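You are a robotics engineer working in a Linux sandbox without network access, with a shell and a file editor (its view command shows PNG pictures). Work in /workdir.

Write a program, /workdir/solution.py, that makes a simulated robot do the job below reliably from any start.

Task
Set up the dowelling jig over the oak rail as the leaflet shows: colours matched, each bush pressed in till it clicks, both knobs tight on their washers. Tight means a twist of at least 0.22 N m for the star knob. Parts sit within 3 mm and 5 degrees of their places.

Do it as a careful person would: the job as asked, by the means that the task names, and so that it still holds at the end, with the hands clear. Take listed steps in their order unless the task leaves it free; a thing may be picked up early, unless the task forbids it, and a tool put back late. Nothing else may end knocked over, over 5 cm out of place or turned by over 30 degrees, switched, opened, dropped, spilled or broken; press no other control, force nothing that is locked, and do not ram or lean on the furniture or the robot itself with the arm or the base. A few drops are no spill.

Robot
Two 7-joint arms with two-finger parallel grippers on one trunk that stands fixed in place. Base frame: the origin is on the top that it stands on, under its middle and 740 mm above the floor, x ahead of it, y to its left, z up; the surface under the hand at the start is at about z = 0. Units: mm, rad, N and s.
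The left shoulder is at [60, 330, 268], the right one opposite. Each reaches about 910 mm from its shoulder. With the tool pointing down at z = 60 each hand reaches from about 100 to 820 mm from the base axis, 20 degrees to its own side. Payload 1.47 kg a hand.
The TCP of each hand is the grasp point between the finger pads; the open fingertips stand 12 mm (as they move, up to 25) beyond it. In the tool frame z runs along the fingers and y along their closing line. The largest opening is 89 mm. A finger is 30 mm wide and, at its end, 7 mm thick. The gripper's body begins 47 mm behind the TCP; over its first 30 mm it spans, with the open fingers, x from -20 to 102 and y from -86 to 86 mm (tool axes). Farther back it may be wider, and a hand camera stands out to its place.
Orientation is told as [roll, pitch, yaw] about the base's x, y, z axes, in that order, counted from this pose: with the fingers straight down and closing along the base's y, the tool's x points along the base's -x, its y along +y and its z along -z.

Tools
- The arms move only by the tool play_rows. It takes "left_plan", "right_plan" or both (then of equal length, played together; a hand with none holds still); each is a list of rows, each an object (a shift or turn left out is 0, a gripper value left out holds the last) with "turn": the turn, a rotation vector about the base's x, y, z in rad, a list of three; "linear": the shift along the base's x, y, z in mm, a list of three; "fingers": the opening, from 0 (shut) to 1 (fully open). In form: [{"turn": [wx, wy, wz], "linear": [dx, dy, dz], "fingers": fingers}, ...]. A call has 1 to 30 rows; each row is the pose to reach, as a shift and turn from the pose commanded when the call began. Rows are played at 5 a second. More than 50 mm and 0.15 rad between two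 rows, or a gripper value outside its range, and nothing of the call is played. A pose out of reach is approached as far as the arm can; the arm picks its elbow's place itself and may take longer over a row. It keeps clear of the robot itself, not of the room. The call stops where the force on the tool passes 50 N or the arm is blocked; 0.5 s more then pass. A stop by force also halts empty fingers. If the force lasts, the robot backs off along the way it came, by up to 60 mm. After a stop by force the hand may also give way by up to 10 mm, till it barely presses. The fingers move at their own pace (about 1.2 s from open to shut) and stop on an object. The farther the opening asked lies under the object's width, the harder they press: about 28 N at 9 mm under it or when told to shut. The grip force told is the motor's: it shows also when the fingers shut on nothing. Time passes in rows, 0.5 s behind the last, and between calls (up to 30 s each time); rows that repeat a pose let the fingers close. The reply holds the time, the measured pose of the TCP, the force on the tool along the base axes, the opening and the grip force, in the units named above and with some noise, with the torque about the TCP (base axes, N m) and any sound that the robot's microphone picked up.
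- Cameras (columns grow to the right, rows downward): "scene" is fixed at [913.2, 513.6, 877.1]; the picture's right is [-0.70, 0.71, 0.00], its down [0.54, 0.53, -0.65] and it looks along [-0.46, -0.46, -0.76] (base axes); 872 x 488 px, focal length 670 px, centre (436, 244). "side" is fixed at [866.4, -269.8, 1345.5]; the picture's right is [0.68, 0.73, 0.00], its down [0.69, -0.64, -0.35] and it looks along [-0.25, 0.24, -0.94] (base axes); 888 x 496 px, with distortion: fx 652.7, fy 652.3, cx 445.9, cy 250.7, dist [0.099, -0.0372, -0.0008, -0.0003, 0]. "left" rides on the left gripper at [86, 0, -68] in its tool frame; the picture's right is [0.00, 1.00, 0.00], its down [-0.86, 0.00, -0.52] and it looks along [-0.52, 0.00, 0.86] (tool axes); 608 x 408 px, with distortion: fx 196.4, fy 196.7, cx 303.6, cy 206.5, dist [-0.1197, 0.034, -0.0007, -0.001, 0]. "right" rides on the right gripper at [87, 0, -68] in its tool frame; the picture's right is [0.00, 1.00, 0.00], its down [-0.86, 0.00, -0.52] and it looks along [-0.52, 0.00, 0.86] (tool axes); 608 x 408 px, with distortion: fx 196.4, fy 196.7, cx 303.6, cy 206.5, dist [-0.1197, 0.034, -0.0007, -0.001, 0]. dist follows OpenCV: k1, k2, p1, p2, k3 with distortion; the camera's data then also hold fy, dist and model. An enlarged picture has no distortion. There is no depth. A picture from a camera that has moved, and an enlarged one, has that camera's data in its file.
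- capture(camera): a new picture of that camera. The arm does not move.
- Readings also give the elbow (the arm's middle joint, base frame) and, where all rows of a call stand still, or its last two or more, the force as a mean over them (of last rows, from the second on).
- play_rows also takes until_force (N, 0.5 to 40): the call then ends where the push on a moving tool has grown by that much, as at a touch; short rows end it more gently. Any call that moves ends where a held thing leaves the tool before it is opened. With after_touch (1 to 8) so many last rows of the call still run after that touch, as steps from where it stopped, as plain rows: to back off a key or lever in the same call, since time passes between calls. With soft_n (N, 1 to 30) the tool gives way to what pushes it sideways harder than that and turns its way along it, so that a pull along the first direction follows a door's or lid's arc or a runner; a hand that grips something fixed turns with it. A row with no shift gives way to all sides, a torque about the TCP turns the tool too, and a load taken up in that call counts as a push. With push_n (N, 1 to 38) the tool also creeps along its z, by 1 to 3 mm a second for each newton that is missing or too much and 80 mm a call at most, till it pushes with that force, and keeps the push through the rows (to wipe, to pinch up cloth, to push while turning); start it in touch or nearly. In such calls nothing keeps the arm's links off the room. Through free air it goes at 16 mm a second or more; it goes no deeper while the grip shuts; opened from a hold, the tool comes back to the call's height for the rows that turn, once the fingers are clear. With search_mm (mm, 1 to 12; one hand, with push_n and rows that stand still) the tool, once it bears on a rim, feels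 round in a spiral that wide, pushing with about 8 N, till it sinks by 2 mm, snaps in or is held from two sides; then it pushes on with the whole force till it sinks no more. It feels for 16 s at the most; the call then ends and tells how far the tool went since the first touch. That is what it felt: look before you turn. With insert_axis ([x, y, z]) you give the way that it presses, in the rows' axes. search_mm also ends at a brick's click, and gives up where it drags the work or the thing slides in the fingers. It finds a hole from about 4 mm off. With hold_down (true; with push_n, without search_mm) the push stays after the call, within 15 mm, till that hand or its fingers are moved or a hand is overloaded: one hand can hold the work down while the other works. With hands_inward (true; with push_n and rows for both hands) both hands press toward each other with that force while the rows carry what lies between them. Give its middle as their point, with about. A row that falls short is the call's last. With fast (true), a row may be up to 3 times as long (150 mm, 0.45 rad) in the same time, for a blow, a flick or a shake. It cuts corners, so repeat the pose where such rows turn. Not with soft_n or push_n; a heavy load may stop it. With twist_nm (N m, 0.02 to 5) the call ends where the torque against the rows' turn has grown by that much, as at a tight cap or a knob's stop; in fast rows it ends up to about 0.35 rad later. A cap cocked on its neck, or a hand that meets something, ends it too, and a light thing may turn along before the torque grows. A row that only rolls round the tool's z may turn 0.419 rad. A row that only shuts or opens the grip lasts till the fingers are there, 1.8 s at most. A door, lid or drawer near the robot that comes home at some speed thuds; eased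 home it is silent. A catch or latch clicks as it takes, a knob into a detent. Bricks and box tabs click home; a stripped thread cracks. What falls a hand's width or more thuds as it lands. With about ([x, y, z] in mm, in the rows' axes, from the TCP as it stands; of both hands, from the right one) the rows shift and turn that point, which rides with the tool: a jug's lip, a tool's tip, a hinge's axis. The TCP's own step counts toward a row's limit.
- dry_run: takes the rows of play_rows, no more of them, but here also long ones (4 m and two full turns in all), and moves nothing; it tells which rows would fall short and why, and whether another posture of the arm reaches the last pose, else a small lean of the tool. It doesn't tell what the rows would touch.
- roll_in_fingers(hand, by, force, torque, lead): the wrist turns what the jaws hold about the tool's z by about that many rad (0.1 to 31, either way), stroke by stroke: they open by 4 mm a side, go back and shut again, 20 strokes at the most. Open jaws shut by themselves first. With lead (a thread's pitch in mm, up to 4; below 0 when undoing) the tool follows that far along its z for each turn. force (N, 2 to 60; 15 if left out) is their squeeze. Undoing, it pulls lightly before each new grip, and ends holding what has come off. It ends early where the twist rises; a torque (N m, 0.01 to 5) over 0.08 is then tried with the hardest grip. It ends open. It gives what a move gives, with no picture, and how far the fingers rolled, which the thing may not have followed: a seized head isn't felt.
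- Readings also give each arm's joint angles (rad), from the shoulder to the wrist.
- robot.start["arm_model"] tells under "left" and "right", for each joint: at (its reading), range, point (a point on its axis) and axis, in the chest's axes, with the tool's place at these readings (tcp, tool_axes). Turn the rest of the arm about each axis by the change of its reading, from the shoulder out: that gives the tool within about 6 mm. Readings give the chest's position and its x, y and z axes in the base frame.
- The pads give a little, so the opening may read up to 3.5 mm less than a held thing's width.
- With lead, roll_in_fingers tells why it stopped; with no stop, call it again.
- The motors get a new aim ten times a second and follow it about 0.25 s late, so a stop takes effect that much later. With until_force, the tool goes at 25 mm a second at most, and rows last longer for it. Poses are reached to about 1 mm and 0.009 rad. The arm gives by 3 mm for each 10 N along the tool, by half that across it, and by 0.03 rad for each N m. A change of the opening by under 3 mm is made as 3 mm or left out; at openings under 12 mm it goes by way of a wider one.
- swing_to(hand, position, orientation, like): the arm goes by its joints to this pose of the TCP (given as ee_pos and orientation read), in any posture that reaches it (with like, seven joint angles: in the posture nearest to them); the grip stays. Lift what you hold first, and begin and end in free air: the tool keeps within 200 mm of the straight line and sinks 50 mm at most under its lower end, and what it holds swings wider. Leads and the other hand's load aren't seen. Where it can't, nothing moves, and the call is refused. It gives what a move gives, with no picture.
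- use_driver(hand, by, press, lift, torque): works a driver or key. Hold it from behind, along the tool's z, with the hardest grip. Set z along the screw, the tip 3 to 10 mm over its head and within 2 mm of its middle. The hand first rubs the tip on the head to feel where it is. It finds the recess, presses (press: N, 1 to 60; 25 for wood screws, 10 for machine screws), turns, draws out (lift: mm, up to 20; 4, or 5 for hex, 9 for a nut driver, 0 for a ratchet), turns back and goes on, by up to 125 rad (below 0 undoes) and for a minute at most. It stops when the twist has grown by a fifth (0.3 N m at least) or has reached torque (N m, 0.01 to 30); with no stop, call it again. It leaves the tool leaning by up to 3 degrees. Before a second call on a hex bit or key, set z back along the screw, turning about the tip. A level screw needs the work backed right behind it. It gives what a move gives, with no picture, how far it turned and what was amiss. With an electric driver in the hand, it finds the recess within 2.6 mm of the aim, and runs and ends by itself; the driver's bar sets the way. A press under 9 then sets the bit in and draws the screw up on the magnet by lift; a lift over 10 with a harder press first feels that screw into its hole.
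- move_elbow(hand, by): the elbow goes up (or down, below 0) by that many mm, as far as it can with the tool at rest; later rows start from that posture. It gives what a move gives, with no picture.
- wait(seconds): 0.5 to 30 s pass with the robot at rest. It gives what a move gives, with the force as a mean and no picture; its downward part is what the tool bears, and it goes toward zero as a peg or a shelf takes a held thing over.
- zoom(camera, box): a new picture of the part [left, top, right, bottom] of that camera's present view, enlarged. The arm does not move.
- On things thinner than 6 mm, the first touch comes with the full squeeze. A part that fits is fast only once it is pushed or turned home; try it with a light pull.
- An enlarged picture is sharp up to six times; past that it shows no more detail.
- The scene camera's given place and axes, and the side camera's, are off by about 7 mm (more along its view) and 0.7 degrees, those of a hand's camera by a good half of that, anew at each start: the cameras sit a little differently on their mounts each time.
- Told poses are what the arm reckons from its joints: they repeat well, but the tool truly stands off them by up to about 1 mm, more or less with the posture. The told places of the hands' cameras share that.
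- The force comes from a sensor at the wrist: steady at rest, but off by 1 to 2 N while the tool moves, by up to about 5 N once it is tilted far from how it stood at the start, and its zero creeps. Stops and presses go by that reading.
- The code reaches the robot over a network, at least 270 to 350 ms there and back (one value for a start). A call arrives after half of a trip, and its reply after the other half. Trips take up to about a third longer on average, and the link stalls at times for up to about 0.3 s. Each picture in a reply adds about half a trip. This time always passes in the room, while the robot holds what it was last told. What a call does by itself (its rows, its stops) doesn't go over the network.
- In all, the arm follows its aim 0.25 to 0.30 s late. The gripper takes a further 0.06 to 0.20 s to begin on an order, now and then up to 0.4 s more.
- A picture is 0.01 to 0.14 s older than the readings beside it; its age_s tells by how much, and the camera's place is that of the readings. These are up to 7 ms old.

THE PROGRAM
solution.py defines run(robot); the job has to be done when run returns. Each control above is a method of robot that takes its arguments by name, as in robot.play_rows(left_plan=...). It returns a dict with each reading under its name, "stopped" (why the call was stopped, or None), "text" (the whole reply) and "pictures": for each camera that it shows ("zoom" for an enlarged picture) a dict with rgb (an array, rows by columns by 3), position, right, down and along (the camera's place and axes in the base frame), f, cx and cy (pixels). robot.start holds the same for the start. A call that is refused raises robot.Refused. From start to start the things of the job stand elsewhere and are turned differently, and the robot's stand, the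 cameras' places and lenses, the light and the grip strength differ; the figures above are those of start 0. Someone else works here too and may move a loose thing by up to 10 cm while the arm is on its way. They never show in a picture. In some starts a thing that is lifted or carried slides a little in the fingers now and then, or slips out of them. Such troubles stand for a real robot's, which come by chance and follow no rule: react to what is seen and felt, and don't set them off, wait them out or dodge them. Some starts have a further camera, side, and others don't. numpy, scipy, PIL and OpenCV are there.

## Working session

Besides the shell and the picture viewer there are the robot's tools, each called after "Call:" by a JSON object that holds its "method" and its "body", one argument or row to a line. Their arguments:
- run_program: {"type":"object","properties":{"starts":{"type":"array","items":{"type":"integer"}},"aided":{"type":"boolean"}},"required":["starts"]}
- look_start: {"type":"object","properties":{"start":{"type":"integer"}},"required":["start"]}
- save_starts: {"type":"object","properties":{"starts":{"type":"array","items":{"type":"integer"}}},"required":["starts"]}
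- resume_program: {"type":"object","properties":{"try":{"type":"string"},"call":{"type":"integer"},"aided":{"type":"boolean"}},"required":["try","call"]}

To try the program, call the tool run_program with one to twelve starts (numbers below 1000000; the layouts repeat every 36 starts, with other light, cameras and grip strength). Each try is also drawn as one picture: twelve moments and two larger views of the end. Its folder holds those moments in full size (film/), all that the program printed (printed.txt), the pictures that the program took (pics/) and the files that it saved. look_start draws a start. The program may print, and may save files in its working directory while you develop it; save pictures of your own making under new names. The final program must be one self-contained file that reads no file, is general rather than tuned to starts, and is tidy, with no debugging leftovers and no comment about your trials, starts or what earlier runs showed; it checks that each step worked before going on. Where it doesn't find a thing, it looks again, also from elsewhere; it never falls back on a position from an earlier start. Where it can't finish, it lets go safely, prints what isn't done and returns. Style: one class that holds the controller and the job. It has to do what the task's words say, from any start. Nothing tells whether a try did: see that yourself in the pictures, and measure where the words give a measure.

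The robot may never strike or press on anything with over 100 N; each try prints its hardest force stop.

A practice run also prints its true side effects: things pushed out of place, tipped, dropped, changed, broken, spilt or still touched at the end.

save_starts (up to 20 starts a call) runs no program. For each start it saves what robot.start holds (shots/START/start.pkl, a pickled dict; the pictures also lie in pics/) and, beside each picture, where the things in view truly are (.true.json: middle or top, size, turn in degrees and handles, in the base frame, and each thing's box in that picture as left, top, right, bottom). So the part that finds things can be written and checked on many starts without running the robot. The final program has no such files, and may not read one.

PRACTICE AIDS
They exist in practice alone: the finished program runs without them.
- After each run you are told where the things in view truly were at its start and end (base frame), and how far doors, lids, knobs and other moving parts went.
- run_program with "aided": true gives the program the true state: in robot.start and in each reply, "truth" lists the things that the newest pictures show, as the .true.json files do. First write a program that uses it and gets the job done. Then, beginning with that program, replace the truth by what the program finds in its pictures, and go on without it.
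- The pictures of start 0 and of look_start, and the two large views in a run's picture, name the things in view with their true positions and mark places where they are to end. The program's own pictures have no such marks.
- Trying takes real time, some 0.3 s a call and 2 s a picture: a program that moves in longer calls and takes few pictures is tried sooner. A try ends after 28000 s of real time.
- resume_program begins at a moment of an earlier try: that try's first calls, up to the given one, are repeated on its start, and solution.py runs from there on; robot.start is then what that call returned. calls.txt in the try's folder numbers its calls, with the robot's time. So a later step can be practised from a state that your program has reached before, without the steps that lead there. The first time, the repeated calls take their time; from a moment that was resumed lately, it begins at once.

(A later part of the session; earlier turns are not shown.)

Call:
{"method": "run_program", "body": {
  "starts": [146,148,153,157,163]
}}

```text
start 146: the program ran to its end; ended at 1081 s after 490 calls; force stops 0; side effects: none; picture: runs/037_start146/film.png
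truly, at the start (base frame, mm): grey jig bed middle [477.0, 50.0, 33.0], turned -123.0 degrees; oak rail middle [825.0, 55.0, 21.0], turned 160.0 degrees; guide bar middle [827.0, -25.0, 23.0], turned 160.0 degrees; thick washer middle [275.0, 3.0, 20.0], turned -180.0 degrees; thick washer middle [185.0, 3.0, 20.0], turned -180.0 degrees; red drill bush middle [145.0, 100.0, 12.0], turned 6.0 degrees; yellow drill bush middle [219.0, 108.0, 12.0], turned 17.0 degrees; blue drill bush middle [290.0, 60.0, 23.0], turned -180.0 degrees; star knob middle [275.0, -58.0, 24.0], turned -180.0 degrees; star knob middle [149.0, -69.0, 24.0], turned 72.0 degrees; dowelling jig leaflet middle [598.0, -234.0, 133.0], turned 179.0 degrees; bush board middle [230.0, 0.0, 11.0], turned -180.0 degrees
truly, at the end (base frame, mm): grey jig bed middle [477.0, 51.0, 33.0], turned -123.0 degrees; oak rail middle [477.0, 50.0, 24.0], turned 57.0 degrees; guide bar middle [476.0, 51.0, 42.0], turned -123.0 degrees; thick washer middle [413.0, -48.0, 51.0], turned -167.0 degrees; thick washer middle [540.0, 149.0, 51.0], turned -136.0 degrees; red drill bush middle [503.0, 93.0, 48.0], turned -16.0 degrees; yellow drill bush middle [476.0, 51.0, 48.0], turned -46.0 degrees; blue drill bush middle [449.0, 9.0, 49.0], turned -175.0 degrees; star knob middle [413.0, -49.0, 68.0], turned -168.0 degrees; star knob middle [541.0, 150.0, 68.0], turned -16.0 degrees
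The jig is set up.

start 148: the program ran to its end; ended at 1145 s after 507 calls; force stops 0; side effects: none; picture: runs/037_start148/film.png
truly, at the start (base frame, mm): grey jig bed middle [261.0, -99.0, 33.0], turned -179.0 degrees; oak rail middle [247.0, 317.0, 21.0], turned -98.0 degrees; guide bar middle [369.0, 299.0, 12.0], turned -97.0 degrees; thick washer middle [297.0, -225.0, 20.0], turned -90.0 degrees; thick washer middle [297.0, -315.0, 20.0], turned -90.0 degrees; red drill bush middle [297.0, -363.0, 21.0], turned -13.0 degrees; yellow drill bush middle [195.0, -326.0, 12.0], turned -168.0 degrees; blue drill bush middle [283.0, -274.0, 21.0], turned 73.0 degrees; star knob middle [358.0, -390.0, 18.0], turned -46.0 degrees; star knob middle [379.0, -293.0, 24.0], turned -155.0 degrees; dowelling jig leaflet middle [556.0, -66.0, 133.0], turned -82.0 degrees; bush board middle [300.0, -270.0, 11.0], turned -90.0 degrees
truly, at the end (base frame, mm): grey jig bed middle [261.0, -100.0, 33.0], turned -178.0 degrees; oak rail middle [261.0, -100.0, 24.0], turned 2.0 degrees; guide bar middle [261.0, -99.0, 42.0], turned -178.0 degrees; thick washer middle [379.0, -96.0, 51.0], turned -81.0 degrees; thick washer middle [143.0, -104.0, 51.0], turned -11.0 degrees; red drill bush middle [311.0, -98.0, 48.0], turned 9.0 degrees; yellow drill bush middle [261.0, -99.0, 48.0], turned -129.0 degrees; blue drill bush middle [211.0, -101.0, 49.0], turned 114.0 degrees; star knob middle [379.0, -96.0, 68.0], turned 97.0 degrees; star knob middle [143.0, -103.0, 68.0], turned -102.0 degrees; orange work shirt middle [73.0, 680.0, 11.0], its own corners (two of the hem, then the upper outer ends) [[230.0, 726.0, 9.0], [230.0, 634.0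, 10.0], [128.0, 580.0, 10.0], [128.0, 781.0, 10.0]], the middle of its top edge [256.0, 680.0, 2.0], 29% lying open; guide bar board middle [290.0, 341.0, 9.0], turned -97.0 degrees
The jig is set up.

start 153: the program ran to its end; ended at 1220 s after 535 calls; force stops 0; side effects: none; picture: runs/037_start153/film.png
truly, at the start (base frame, mm): grey jig bed middle [289.0, -165.0, 33.0], turned 33.0 degrees; oak rail middle [134.0, 50.0, 21.0], turned -54.0 degrees; guide bar middle [177.0, 118.0, 23.0], turned -54.0 degrees; thick washer middle [511.0, -303.0, 20.0], turned -45.0 degrees; thick washer middle [574.0, -366.0, 20.0], turned -45.0 degrees; red drill bush middle [467.0, -410.0, 12.0], turned -139.0 degrees; yellow drill bush middle [608.0, -478.0, 12.0], turned -122.0 degrees; blue drill bush middle [460.0, -332.0, 23.0], turned -45.0 degrees; star knob middle [580.0, -254.0, 24.0], turned -135.0 degrees; star knob middle [641.0, -325.0, 24.0], turned -78.0 degrees; dowelling jig leaflet middle [577.0, 18.0, 133.0], turned -49.0 degrees; bush board middle [545.0, -332.0, 11.0], turned -45.0 degrees; guide bar board middle [149.0, 98.0, 9.0], turned -54.0 degrees
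truly, at the end (base frame, mm): grey jig bed middle [288.0, -167.0, 33.0], turned 33.0 degrees; oak rail middle [288.0, -166.0, 24.0], turned 33.0 degrees; guide bar middle [288.0, -167.0, 42.0], turned 33.0 degrees; thick washer middle [189.0, -231.0, 51.0], turned -138.0 degrees; thick washer middle [386.0, -103.0, 51.0], turned -10.0 degrees; red drill bush middle [246.0, -194.0, 48.0], turned -83.0 degrees; yellow drill bush middle [288.0, -167.0, 48.0], turned -127.0 degrees; blue drill bush middle [330.0, -140.0, 49.0], turned -13.0 degrees; star knob middle [386.0, -102.0, 68.0], turned -102.0 degrees; star knob middle [189.0, -231.0, 68.0], turned 121.0 degrees
The jig is set up.

start 157: the program ran to its end; ended at 1123 s after 514 calls; force stops 0; side effects: none; picture: runs/037_start157/film.png
truly, at the start (base frame, mm): grey jig bed middle [412.0, -296.0, 33.0], turned -137.0 degrees; oak rail middle [178.0, 3.0, 21.0], turned -36.0 degrees; guide bar middle [198.0, 81.0, 23.0], turned -36.0 degrees; thick washer middle [546.0, -338.0, 20.0], turned -45.0 degrees; thick washer middle [610.0, -402.0, 20.0], turned -45.0 degrees; red drill bush middle [537.0, -410.0, 23.0], turned -45.0 degrees; yellow drill bush middle [514.0, -447.0, 12.0], turned 33.0 degrees; blue drill bush middle [701.0, -439.0, 12.0], turned -23.0 degrees; star knob middle [589.0, -295.0, 24.0], turned -45.0 degrees; star knob middle [665.0, -338.0, 24.0], turned 138.0 degrees; dowelling jig leaflet middle [613.0, -24.0, 133.0], turned -40.0 degrees; bush board middle [580.0, -368.0, 11.0], turned -45.0 degrees; guide bar board middle [177.0, 53.0, 9.0], turned -36.0 degrees
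truly, at the end (base frame, mm): grey jig bed middle [412.0, -296.0, 33.0], turned -137.0 degrees; oak rail middle [412.0, -296.0, 24.0], turned -137.0 degrees; guide bar middle [412.0, -296.0, 42.0], turned -137.0 degrees; thick washer middle [498.0, -216.0, 51.0], turned -25.0 degrees; thick washer middle [325.0, -376.0, 51.0], turned -48.0 degrees; red drill bush middle [449.0, -262.0, 48.0], turned -25.0 degrees; yellow drill bush middle [412.0, -296.0, 48.0], turned 56.0 degrees; blue drill bush middle [375.0, -330.0, 49.0], turned 20.0 degrees; star knob middle [498.0, -216.0, 68.0], turned -178.0 degrees; star knob middle [325.0, -376.0, 68.0], turned 71.0 degrees
The jig is set up.

start 163: the program ran to its end; ended at 1219 s after 535 calls; force stops 0; side effects: none; picture: runs/037_start163/film.png
truly, at the start (base frame, mm): grey jig bed middle [291.0, -193.0, 33.0], turned -71.0 degrees; oak rail middle [110.0, 65.0, 21.0], turned -45.0 degrees; guide bar middle [143.0, 139.0, 23.0], turned -45.0 degrees; thick washer middle [514.0, -301.0, 20.0], turned -45.0 degrees; thick washer middle [577.0, -365.0, 20.0], turned -45.0 degrees; red drill bush middle [518.0, -456.0, 12.0], turned 108.0 degrees; yellow drill bush middle [487.0, -264.0, 21.0], turned 23.0 degrees; blue drill bush middle [447.0, -380.0, 12.0], turned 146.0 degrees; star knob middle [549.0, -244.0, 24.0], turned -47.0 degrees; star knob middle [661.0, -432.0, 15.0], turned -13.0 degrees; dowelling jig leaflet middle [481.0, 78.0, 133.0], turned -47.0 degrees; bush board middle [548.0, -331.0, 11.0], turned -45.0 degrees; guide bar board middle [118.0, 115.0, 9.0], turned -45.0 degrees
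truly, at the end (base frame, mm): grey jig bed middle [290.0, -193.0, 33.0], turned -71.0 degrees; oak rail middle [290.0, -193.0, 24.0], turned 109.0 degrees; guide bar middle [290.0, -193.0, 42.0], turned -72.0 degrees; thick washer middle [252.0, -81.0, 51.0], turned -3.0 degrees; thick washer middle [327.0, -305.0, 51.0], turned -19.0 degrees; red drill bush middle [274.0, -145.0, 48.0], turned 147.0 degrees; yellow drill bush middle [290.0, -193.0, 48.0], turned 43.0 degrees; blue drill bush middle [306.0, -240.0, 49.0], turned 112.0 degrees; star knob middle [253.0, -81.0, 68.0], turned -135.0 degrees; star knob middle [328.0, -305.0, 68.0], turned 65.0 degrees
The jig is set up.
```

```bash
cd /workdir; cat > dev/ends.py <<'E'
import sys,cv2,numpy as np
ims=[cv2.imread(d+'/film.png')[600:,:640] for d in sys.argv[1:]]
for d,i in zip(sys.argv[1:],ims): cv2.putText(i,d.split('start')[-1],(5,45),0,1,(255,255,255),2)
ims=[cv2.resize(i,(540,338),interpolation=cv2.INTER_AREA) for i in ims]; ims+=[ims[0]*0]*(-len(ims)%3)
cv2.imwrite('/workdir/m.png',np.vstack([np.hstack(ims[k:k+3]) for k in range(0,len(ims),3)]))
E
python3 dev/ends.py runs/037_*; sed -n '140,143p' runs/037_start146/calls.txt | cut -c1-200; for d in runs/037_*; do echo $d snaps $(grep -c snap $d/calls.txt) thuds $(grep -c "thud\|crack" $d/calls.txt) "|" $(cat $d/printed.txt); done
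```

```text
140 251.6 s play_rows
141 253.4 s play_rows
142 255.2 s swing_to
143 255.4 s zoom
runs/037_start146 snaps 0 thuds 0 | The jig is set up.
runs/037_start148 snaps 0 thuds 0 | The jig is set up.
runs/037_start153 snaps 0 thuds 0 | The jig is set up.
runs/037_start157 snaps 0 thuds 0 | The jig is set up.
runs/037_start163 snaps 0 thuds 0 | The jig is set up.
```

View /workdir/m.png

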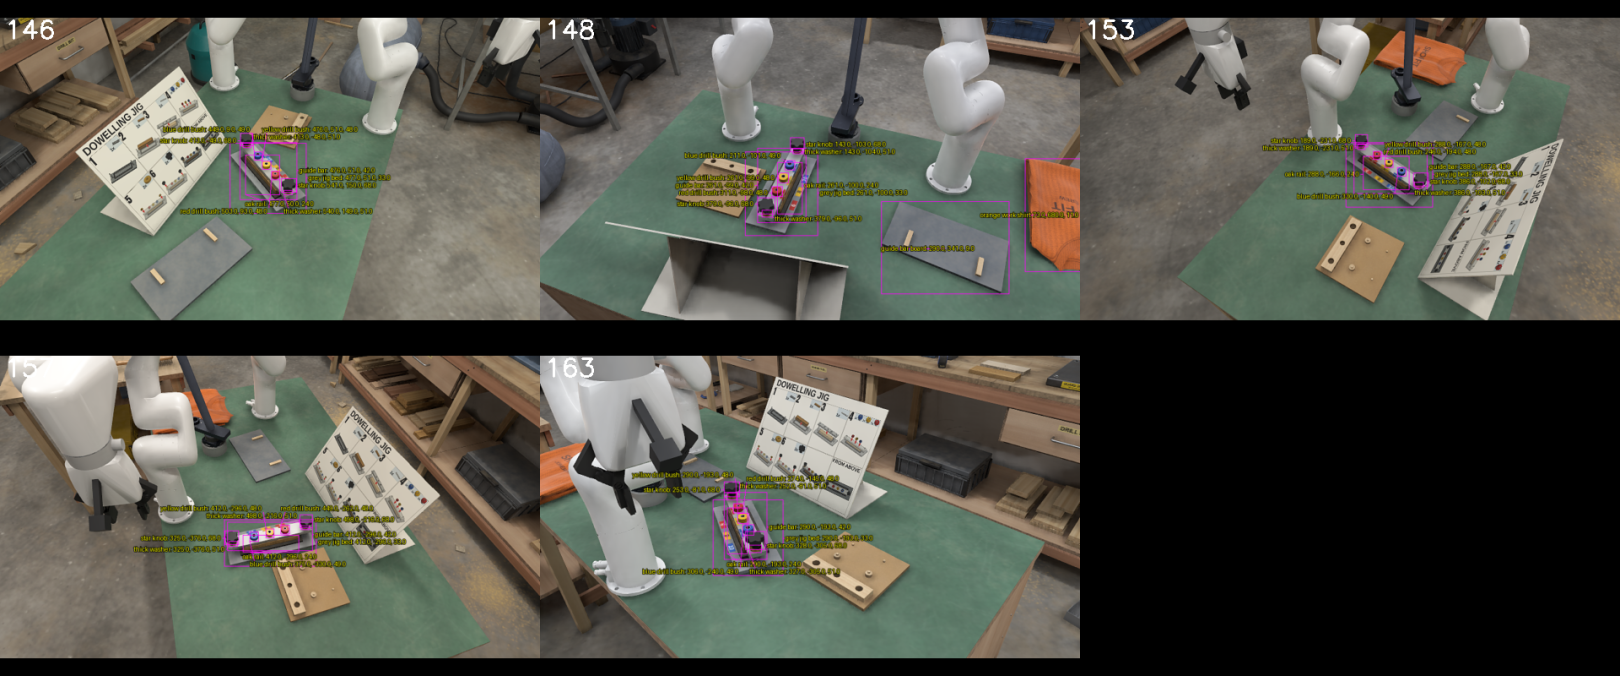

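Call:
{"method": "run_program", "body": {
  "starts": [166,168,171,175,177]
}}

```text
start 166: the program ran to its end; ended at 1175 s after 513 calls; force stops 0; side effects: none; picture: runs/038_start166/film.png
truly, at the start (base frame, mm): grey jig bed middle [366.0, -223.0, 33.0], turned 16.0 degrees; oak rail middle [190.0, -50.0, 21.0], turned -45.0 degrees; guide bar middle [186.0, 77.0, 22.0], turned -36.0 degrees; thick washer middle [581.0, -373.0, 20.0], turned -45.0 degrees; thick washer middle [645.0, -437.0, 20.0], turned -45.0 degrees; red drill bush middle [572.0, -515.0, 12.0], turned -30.0 degrees; yellow drill bush middle [464.0, -443.0, 12.0], turned 23.0 degrees; blue drill bush middle [529.0, -476.0, 12.0], turned 129.0 degrees; star knob middle [600.0, -303.0, 24.0], turned 53.0 degrees; star knob middle [704.0, -383.0, 24.0], turned -25.0 degrees; dowelling jig leaflet middle [656.0, -74.0, 133.0], turned -50.0 degrees; guide bar board middle [197.0, -1.0, 9.0], turned -45.0 degrees; bush board middle [615.0, -403.0, 11.0], turned -45.0 degrees
truly, at the end (base frame, mm): grey jig bed middle [365.0, -223.0, 33.0], turned 16.0 degrees; oak rail middle [365.0, -222.0, 24.0], turned -164.0 degrees; guide bar middle [365.0, -223.0, 42.0], turned 16.0 degrees; thick washer middle [251.0, -255.0, 51.0], turned 128.0 degrees; thick washer middle [478.0, -191.0, 51.0], turned -12.0 degrees; red drill bush middle [317.0, -236.0, 48.0], turned 12.0 degrees; yellow drill bush middle [365.0, -223.0, 48.0], turned -7.0 degrees; blue drill bush middle [414.0, -209.0, 49.0], turned -53.0 degrees; star knob middle [251.0, -255.0, 68.0], turned 179.0 degrees; star knob middle [479.0, -190.0, 68.0], turned 1.0 degrees
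The jig is set up.

start 168: the program ran to its end; ended at 1243 s after 547 calls; force stops 0; side effects: none; picture: runs/038_start168/film.png
truly, at the start (base frame, mm): grey jig bed middle [330.0, -160.0, 33.0], turned 35.0 degrees; oak rail middle [135.0, 19.0, 21.0], turned -47.0 degrees; guide bar middle [168.0, 92.0, 23.0], turned -47.0 degrees; thick washer middle [521.0, -301.0, 20.0], turned -49.0 degrees; thick washer middle [581.0, -368.0, 20.0], turned -49.0 degrees; red drill bush middle [473.0, -438.0, 12.0], turned -71.0 degrees; yellow drill bush middle [613.0, -429.0, 12.0], turned 40.0 degrees; blue drill bush middle [466.0, -284.0, 21.0], turned 79.0 degrees; star knob middle [567.0, -260.0, 24.0], turned -49.0 degrees; star knob middle [675.0, -336.0, 24.0], turned 69.0 degrees; dowelling jig leaflet middle [506.0, 49.0, 133.0], turned -46.0 degrees; bush board middle [553.0, -333.0, 11.0], turned -49.0 degrees
truly, at the end (base frame, mm): grey jig bed middle [330.0, -160.0, 33.0], turned 35.0 degrees; oak rail middle [331.0, -161.0, 24.0], turned 35.0 degrees; guide bar middle [331.0, -161.0, 42.0], turned 35.0 degrees; thick washer middle [234.0, -229.0, 51.0], turned 136.0 degrees; thick washer middle [427.0, -93.0, 51.0], turned -17.0 degrees; red drill bush middle [290.0, -190.0, 48.0], turned -120.0 degrees; yellow drill bush middle [331.0, -161.0, 48.0], turned 92.0 degrees; blue drill bush middle [372.0, -132.0, 49.0], turned 100.0 degrees; star knob middle [427.0, -93.0, 68.0], turned -25.0 degrees; star knob middle [234.0, -228.0, 68.0], turned -161.0 degrees
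The jig is set up.

start 171: the program ran to its end; ended at 1219 s after 577 calls; force stops 0; side effects: none; picture: runs/038_start171/film.png
truly, at the start (base frame, mm): grey jig bed middle [355.0, -201.0, 33.0], turned 52.0 degrees; oak rail middle [201.0, -18.0, 21.0], turned -37.0 degrees; guide bar middle [222.0, 60.0, 23.0], turned -37.0 degrees; thick washer middle [546.0, -338.0, 20.0], turned -45.0 degrees; thick washer middle [610.0, -402.0, 20.0], turned -45.0 degrees; red drill bush middle [668.0, -426.0, 12.0], turned 125.0 degrees; yellow drill bush middle [608.0, -488.0, 12.0], turned -176.0 degrees; blue drill bush middle [443.0, -373.0, 12.0], turned 49.0 degrees; star knob middle [584.0, -260.0, 24.0], turned 89.0 degrees; star knob middle [683.0, -352.0, 24.0], turned -134.0 degrees; dowelling jig leaflet middle [513.0, 49.0, 133.0], turned -42.0 degrees; bush board middle [580.0, -368.0, 11.0], turned -45.0 degrees; guide bar board middle [201.0, 32.0, 9.0], turned -37.0 degrees
truly, at the end (base frame, mm): grey jig bed middle [355.0, -201.0, 33.0], turned 51.0 degrees; oak rail middle [355.0, -200.0, 24.0], turned -129.0 degrees; guide bar middle [355.0, -201.0, 42.0], turned 51.0 degrees; thick washer middle [281.0, -293.0, 51.0], turned 171.0 degrees; thick washer middle [430.0, -109.0, 51.0], turned -5.0 degrees; red drill bush middle [323.0, -240.0, 48.0], turned -152.0 degrees; yellow drill bush middle [355.0, -201.0, 48.0], turned 119.0 degrees; blue drill bush middle [386.0, -162.0, 49.0], turned 71.0 degrees; star knob middle [429.0, -109.0, 68.0], turned 111.0 degrees; star knob middle [281.0, -292.0, 68.0], turned -143.0 degrees
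Setback: the washer 1 has left the fingers.
The jig is set up.

start 175: the program ran to its end; ended at 1406 s after 658 calls; force stops 0; side effects: none; picture: runs/038_start175/film.png
truly, at the start (base frame, mm): grey jig bed middle [218.0, 60.0, 33.0], turned -175.0 degrees; oak rail middle [274.0, 287.0, 21.0], turned -79.0 degrees; guide bar middle [342.0, 331.0, 23.0], turned -79.0 degrees; thick washer middle [297.0, -225.0, 20.0], turned -90.0 degrees; thick washer middle [297.0, -315.0, 20.0], turned -90.0 degrees; red drill bush middle [220.0, -410.0, 12.0], turned -56.0 degrees; yellow drill bush middle [201.0, -308.0, 12.0], turned -4.0 degrees; blue drill bush middle [240.0, -210.0, 23.0], turned -90.0 degrees; star knob middle [383.0, -207.0, 24.0], turned -43.0 degrees; star knob middle [385.0, -323.0, 24.0], turned 179.0 degrees; dowelling jig leaflet middle [557.0, -61.0, 133.0], turned -92.0 degrees; bush board middle [300.0, -270.0, 11.0], turned -90.0 degrees; guide bar board middle [308.0, 324.0, 9.0], turned -79.0 degrees
truly, at the end (base frame, mm): grey jig bed middle [218.0, 59.0, 33.0], turned -175.0 degrees; oak rail middle [218.0, 59.0, 24.0], turned 5.0 degrees; guide bar middle [218.0, 60.0, 42.0], turned -175.0 degrees; thick washer middle [335.0, 70.0, 51.0], turned -70.0 degrees; thick washer middle [100.0, 49.0, 51.0], turned -92.0 degrees; red drill bush middle [268.0, 64.0, 48.0], turned 73.0 degrees; yellow drill bush middle [218.0, 60.0, 48.0], turned -78.0 degrees; blue drill bush middle [168.0, 55.0, 49.0], turned -41.0 degrees; star knob middle [100.0, 49.0, 68.0], turned 4.0 degrees; star knob middle [335.0, 70.0, 68.0], turned 87.0 degrees; orange work shirt middle [73.0, 680.0, 11.0], its own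 corners (two of the hem, then the upper outer ends) [[231.0, 725.0, 9.0], [231.0, 633.0, 10.0], [128.0, 580.0, 10.0], [128.0, 781.0, 10.0]], the middle of its top edge [256.0, 680.0, 2.0], 29% lying open; guide bar board middle [308.0, 324.0, 9.0], turned -79.0 degrees
Setback: the blue has left the fingers.
The jig is set up.

start 177: the program ran to its end; ended at 1574 s after 761 calls; force stops 0; side effects: none; picture: runs/038_start177/film.png
truly, at the start (base frame, mm): grey jig bed middle [245.0, -123.0, 33.0], turned -127.0 degrees; oak rail middle [112.0, 51.0, 21.0], turned -51.0 degrees; guide bar middle [151.0, 122.0, 23.0], turned -51.0 degrees; thick washer middle [475.0, -267.0, 20.0], turned -45.0 degrees; thick washer middle [539.0, -331.0, 20.0], turned -45.0 degrees; red drill bush middle [388.0, -320.0, 12.0], turned 139.0 degrees; yellow drill bush middle [497.0, -433.0, 12.0], turned -40.0 degrees; blue drill bush middle [537.0, -232.0, 21.0], turned -76.0 degrees; star knob middle [509.0, -156.0, 15.0], turned -150.0 degrees; star knob middle [615.0, -301.0, 24.0], turned 154.0 degrees; dowelling jig leaflet middle [489.0, 73.0, 133.0], turned -50.0 degrees; bush board middle [509.0, -297.0, 11.0], turned -45.0 degrees
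truly, at the end (base frame, mm): grey jig bed middle [243.0, -124.0, 33.0], turned -128.0 degrees; oak rail middle [243.0, -124.0, 24.0], turned 52.0 degrees; guide bar middle [243.0, -123.0, 42.0], turned -128.0 degrees; thick washer middle [170.0, -216.0, 51.0], turned -106.0 degrees; thick washer middle [316.0, -31.0, 51.0], turned 0.0 degrees; red drill bush middle [274.0, -84.0, 48.0], turned 29.0 degrees; yellow drill bush middle [243.0, -123.0, 48.0], turned 21.0 degrees; blue drill bush middle [212.0, -162.0, 49.0], turned -30.0 degrees; star knob middle [317.0, -31.0, 68.0], turned 110.0 degrees; star knob middle [170.0, -216.0, 68.0], turned -84.0 degrees
The jig is set up.
```

```bash
cd /workdir && cmp solution.py final_v3.py && echo same && wc -l solution.py && python3 -m py_compile solution.py && echo compiled && grep -nE "open\(|imread|imwrite|pickle|truth|np\.load|np\.save" solution.py; ls runs | tail -8; cat dev/ends.py
```

```text
same
1962 solution.py
compiled
037_start153
037_start157
037_start163
038_start166
038_start168
038_start171
038_start175
038_start177
import sys,cv2,numpy as np
ims=[cv2.imread(d+'/film.png')[600:,:640] for d in sys.argv[1:]]
for d,i in zip(sys.argv[1:],ims): cv2.putText(i,d.split('start')[-1],(5,45),0,1,(255,255,255),2)
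ims=[cv2.resize(i,(540,338),interpolation=cv2.INTER_AREA) for i in ims]; ims+=[ims[0]*0]*(-len(ims)%3)
cv2.imwrite('/workdir/m.png',np.vstack([np.hstack(ims[k:k+3]) for k in range(0,len(ims),3)]))
```

```bash
cd /workdir && python3 dev/ends.py runs/037_* runs/038_* && for d in runs/037_* runs/038_*; do echo "== $d"; cat $d/printed.txt | tail -12; done
```

```text
== runs/037_start146
The jig is set up.
== runs/037_start148
The jig is set up.
== runs/037_start153
The jig is set up.
== runs/037_start157
The jig is set up.
== runs/037_start163
The jig is set up.
== runs/038_start166
The jig is set up.
== runs/038_start168
The jig is set up.
== runs/038_start171
Setback: the washer 1 has left the fingers.
The jig is set up.
== runs/038_start175
Setback: the blue has left the fingers.
The jig is set up.
== runs/038_start177
The jig is set up.
```

View /workdir/m.png

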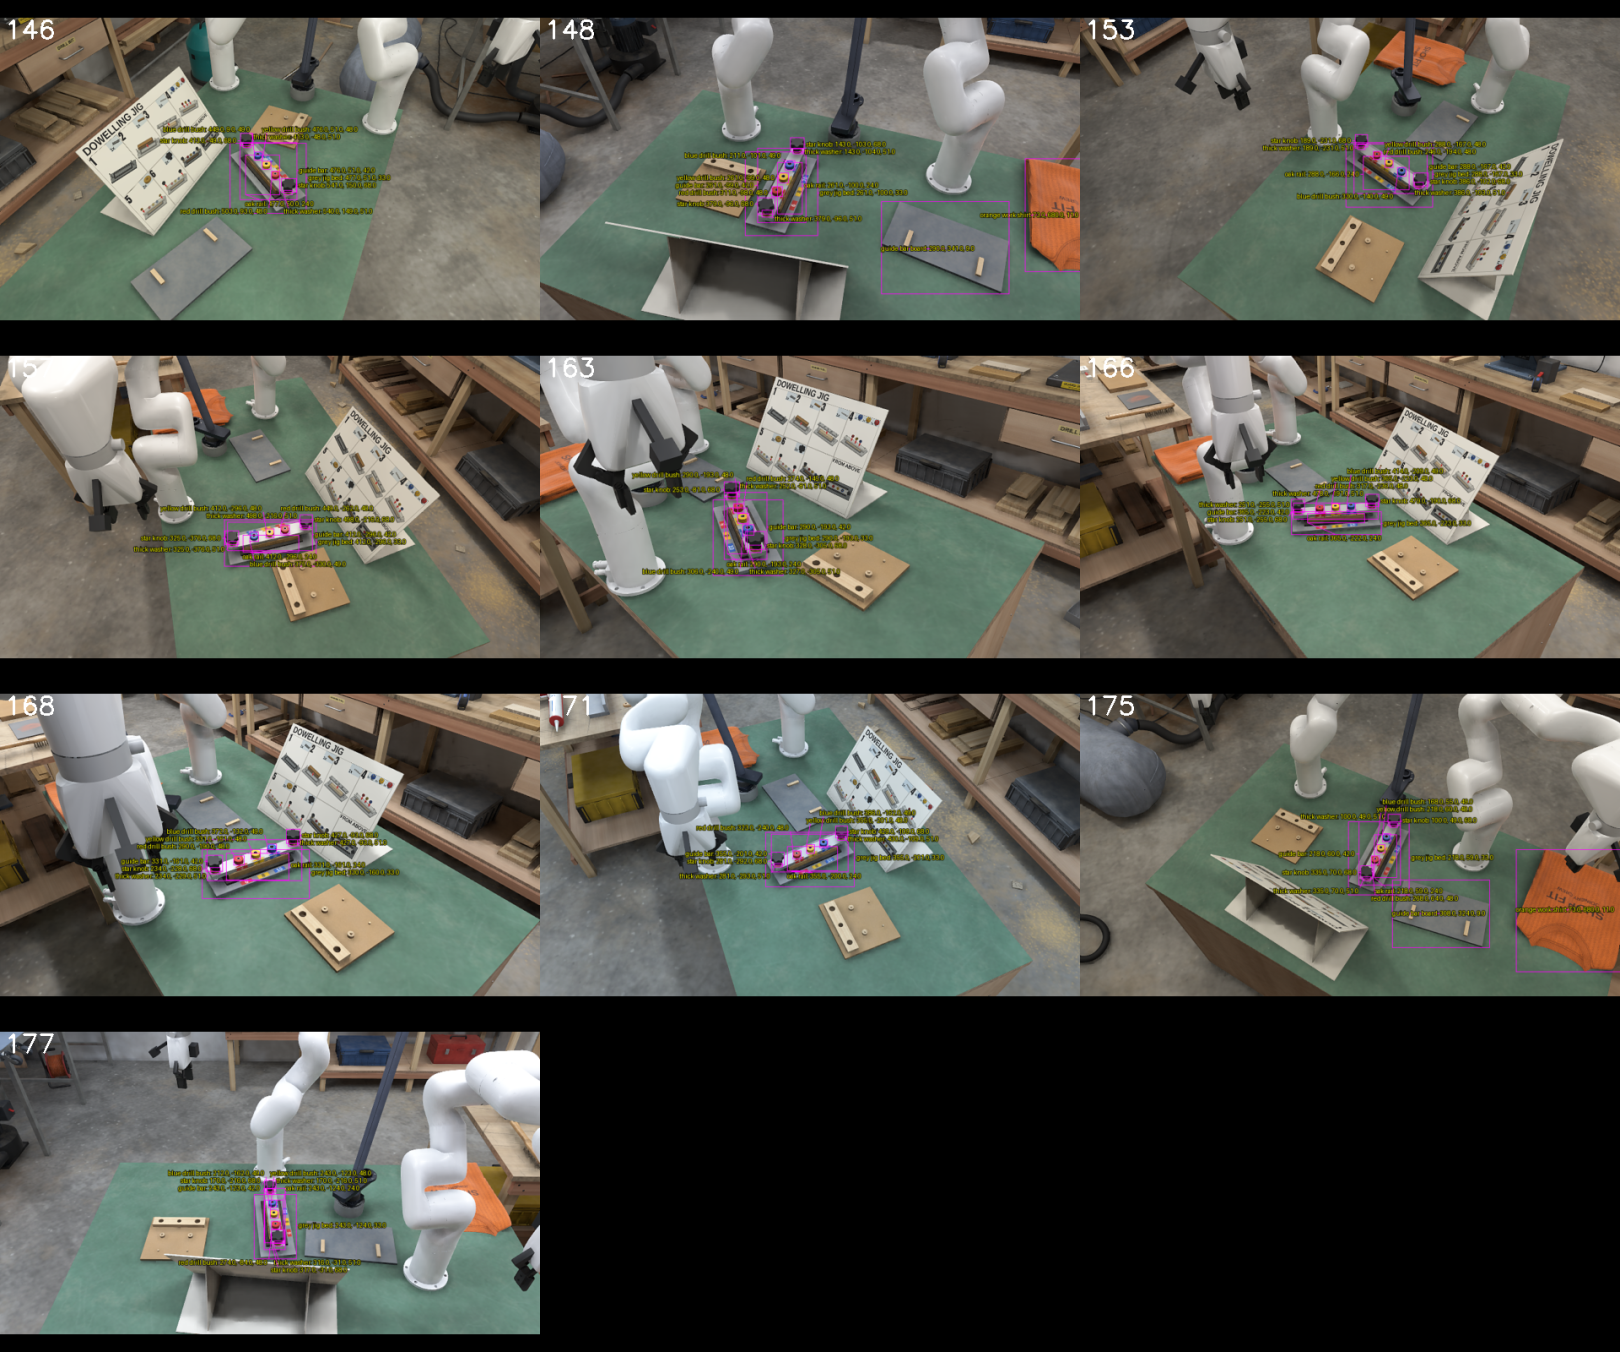

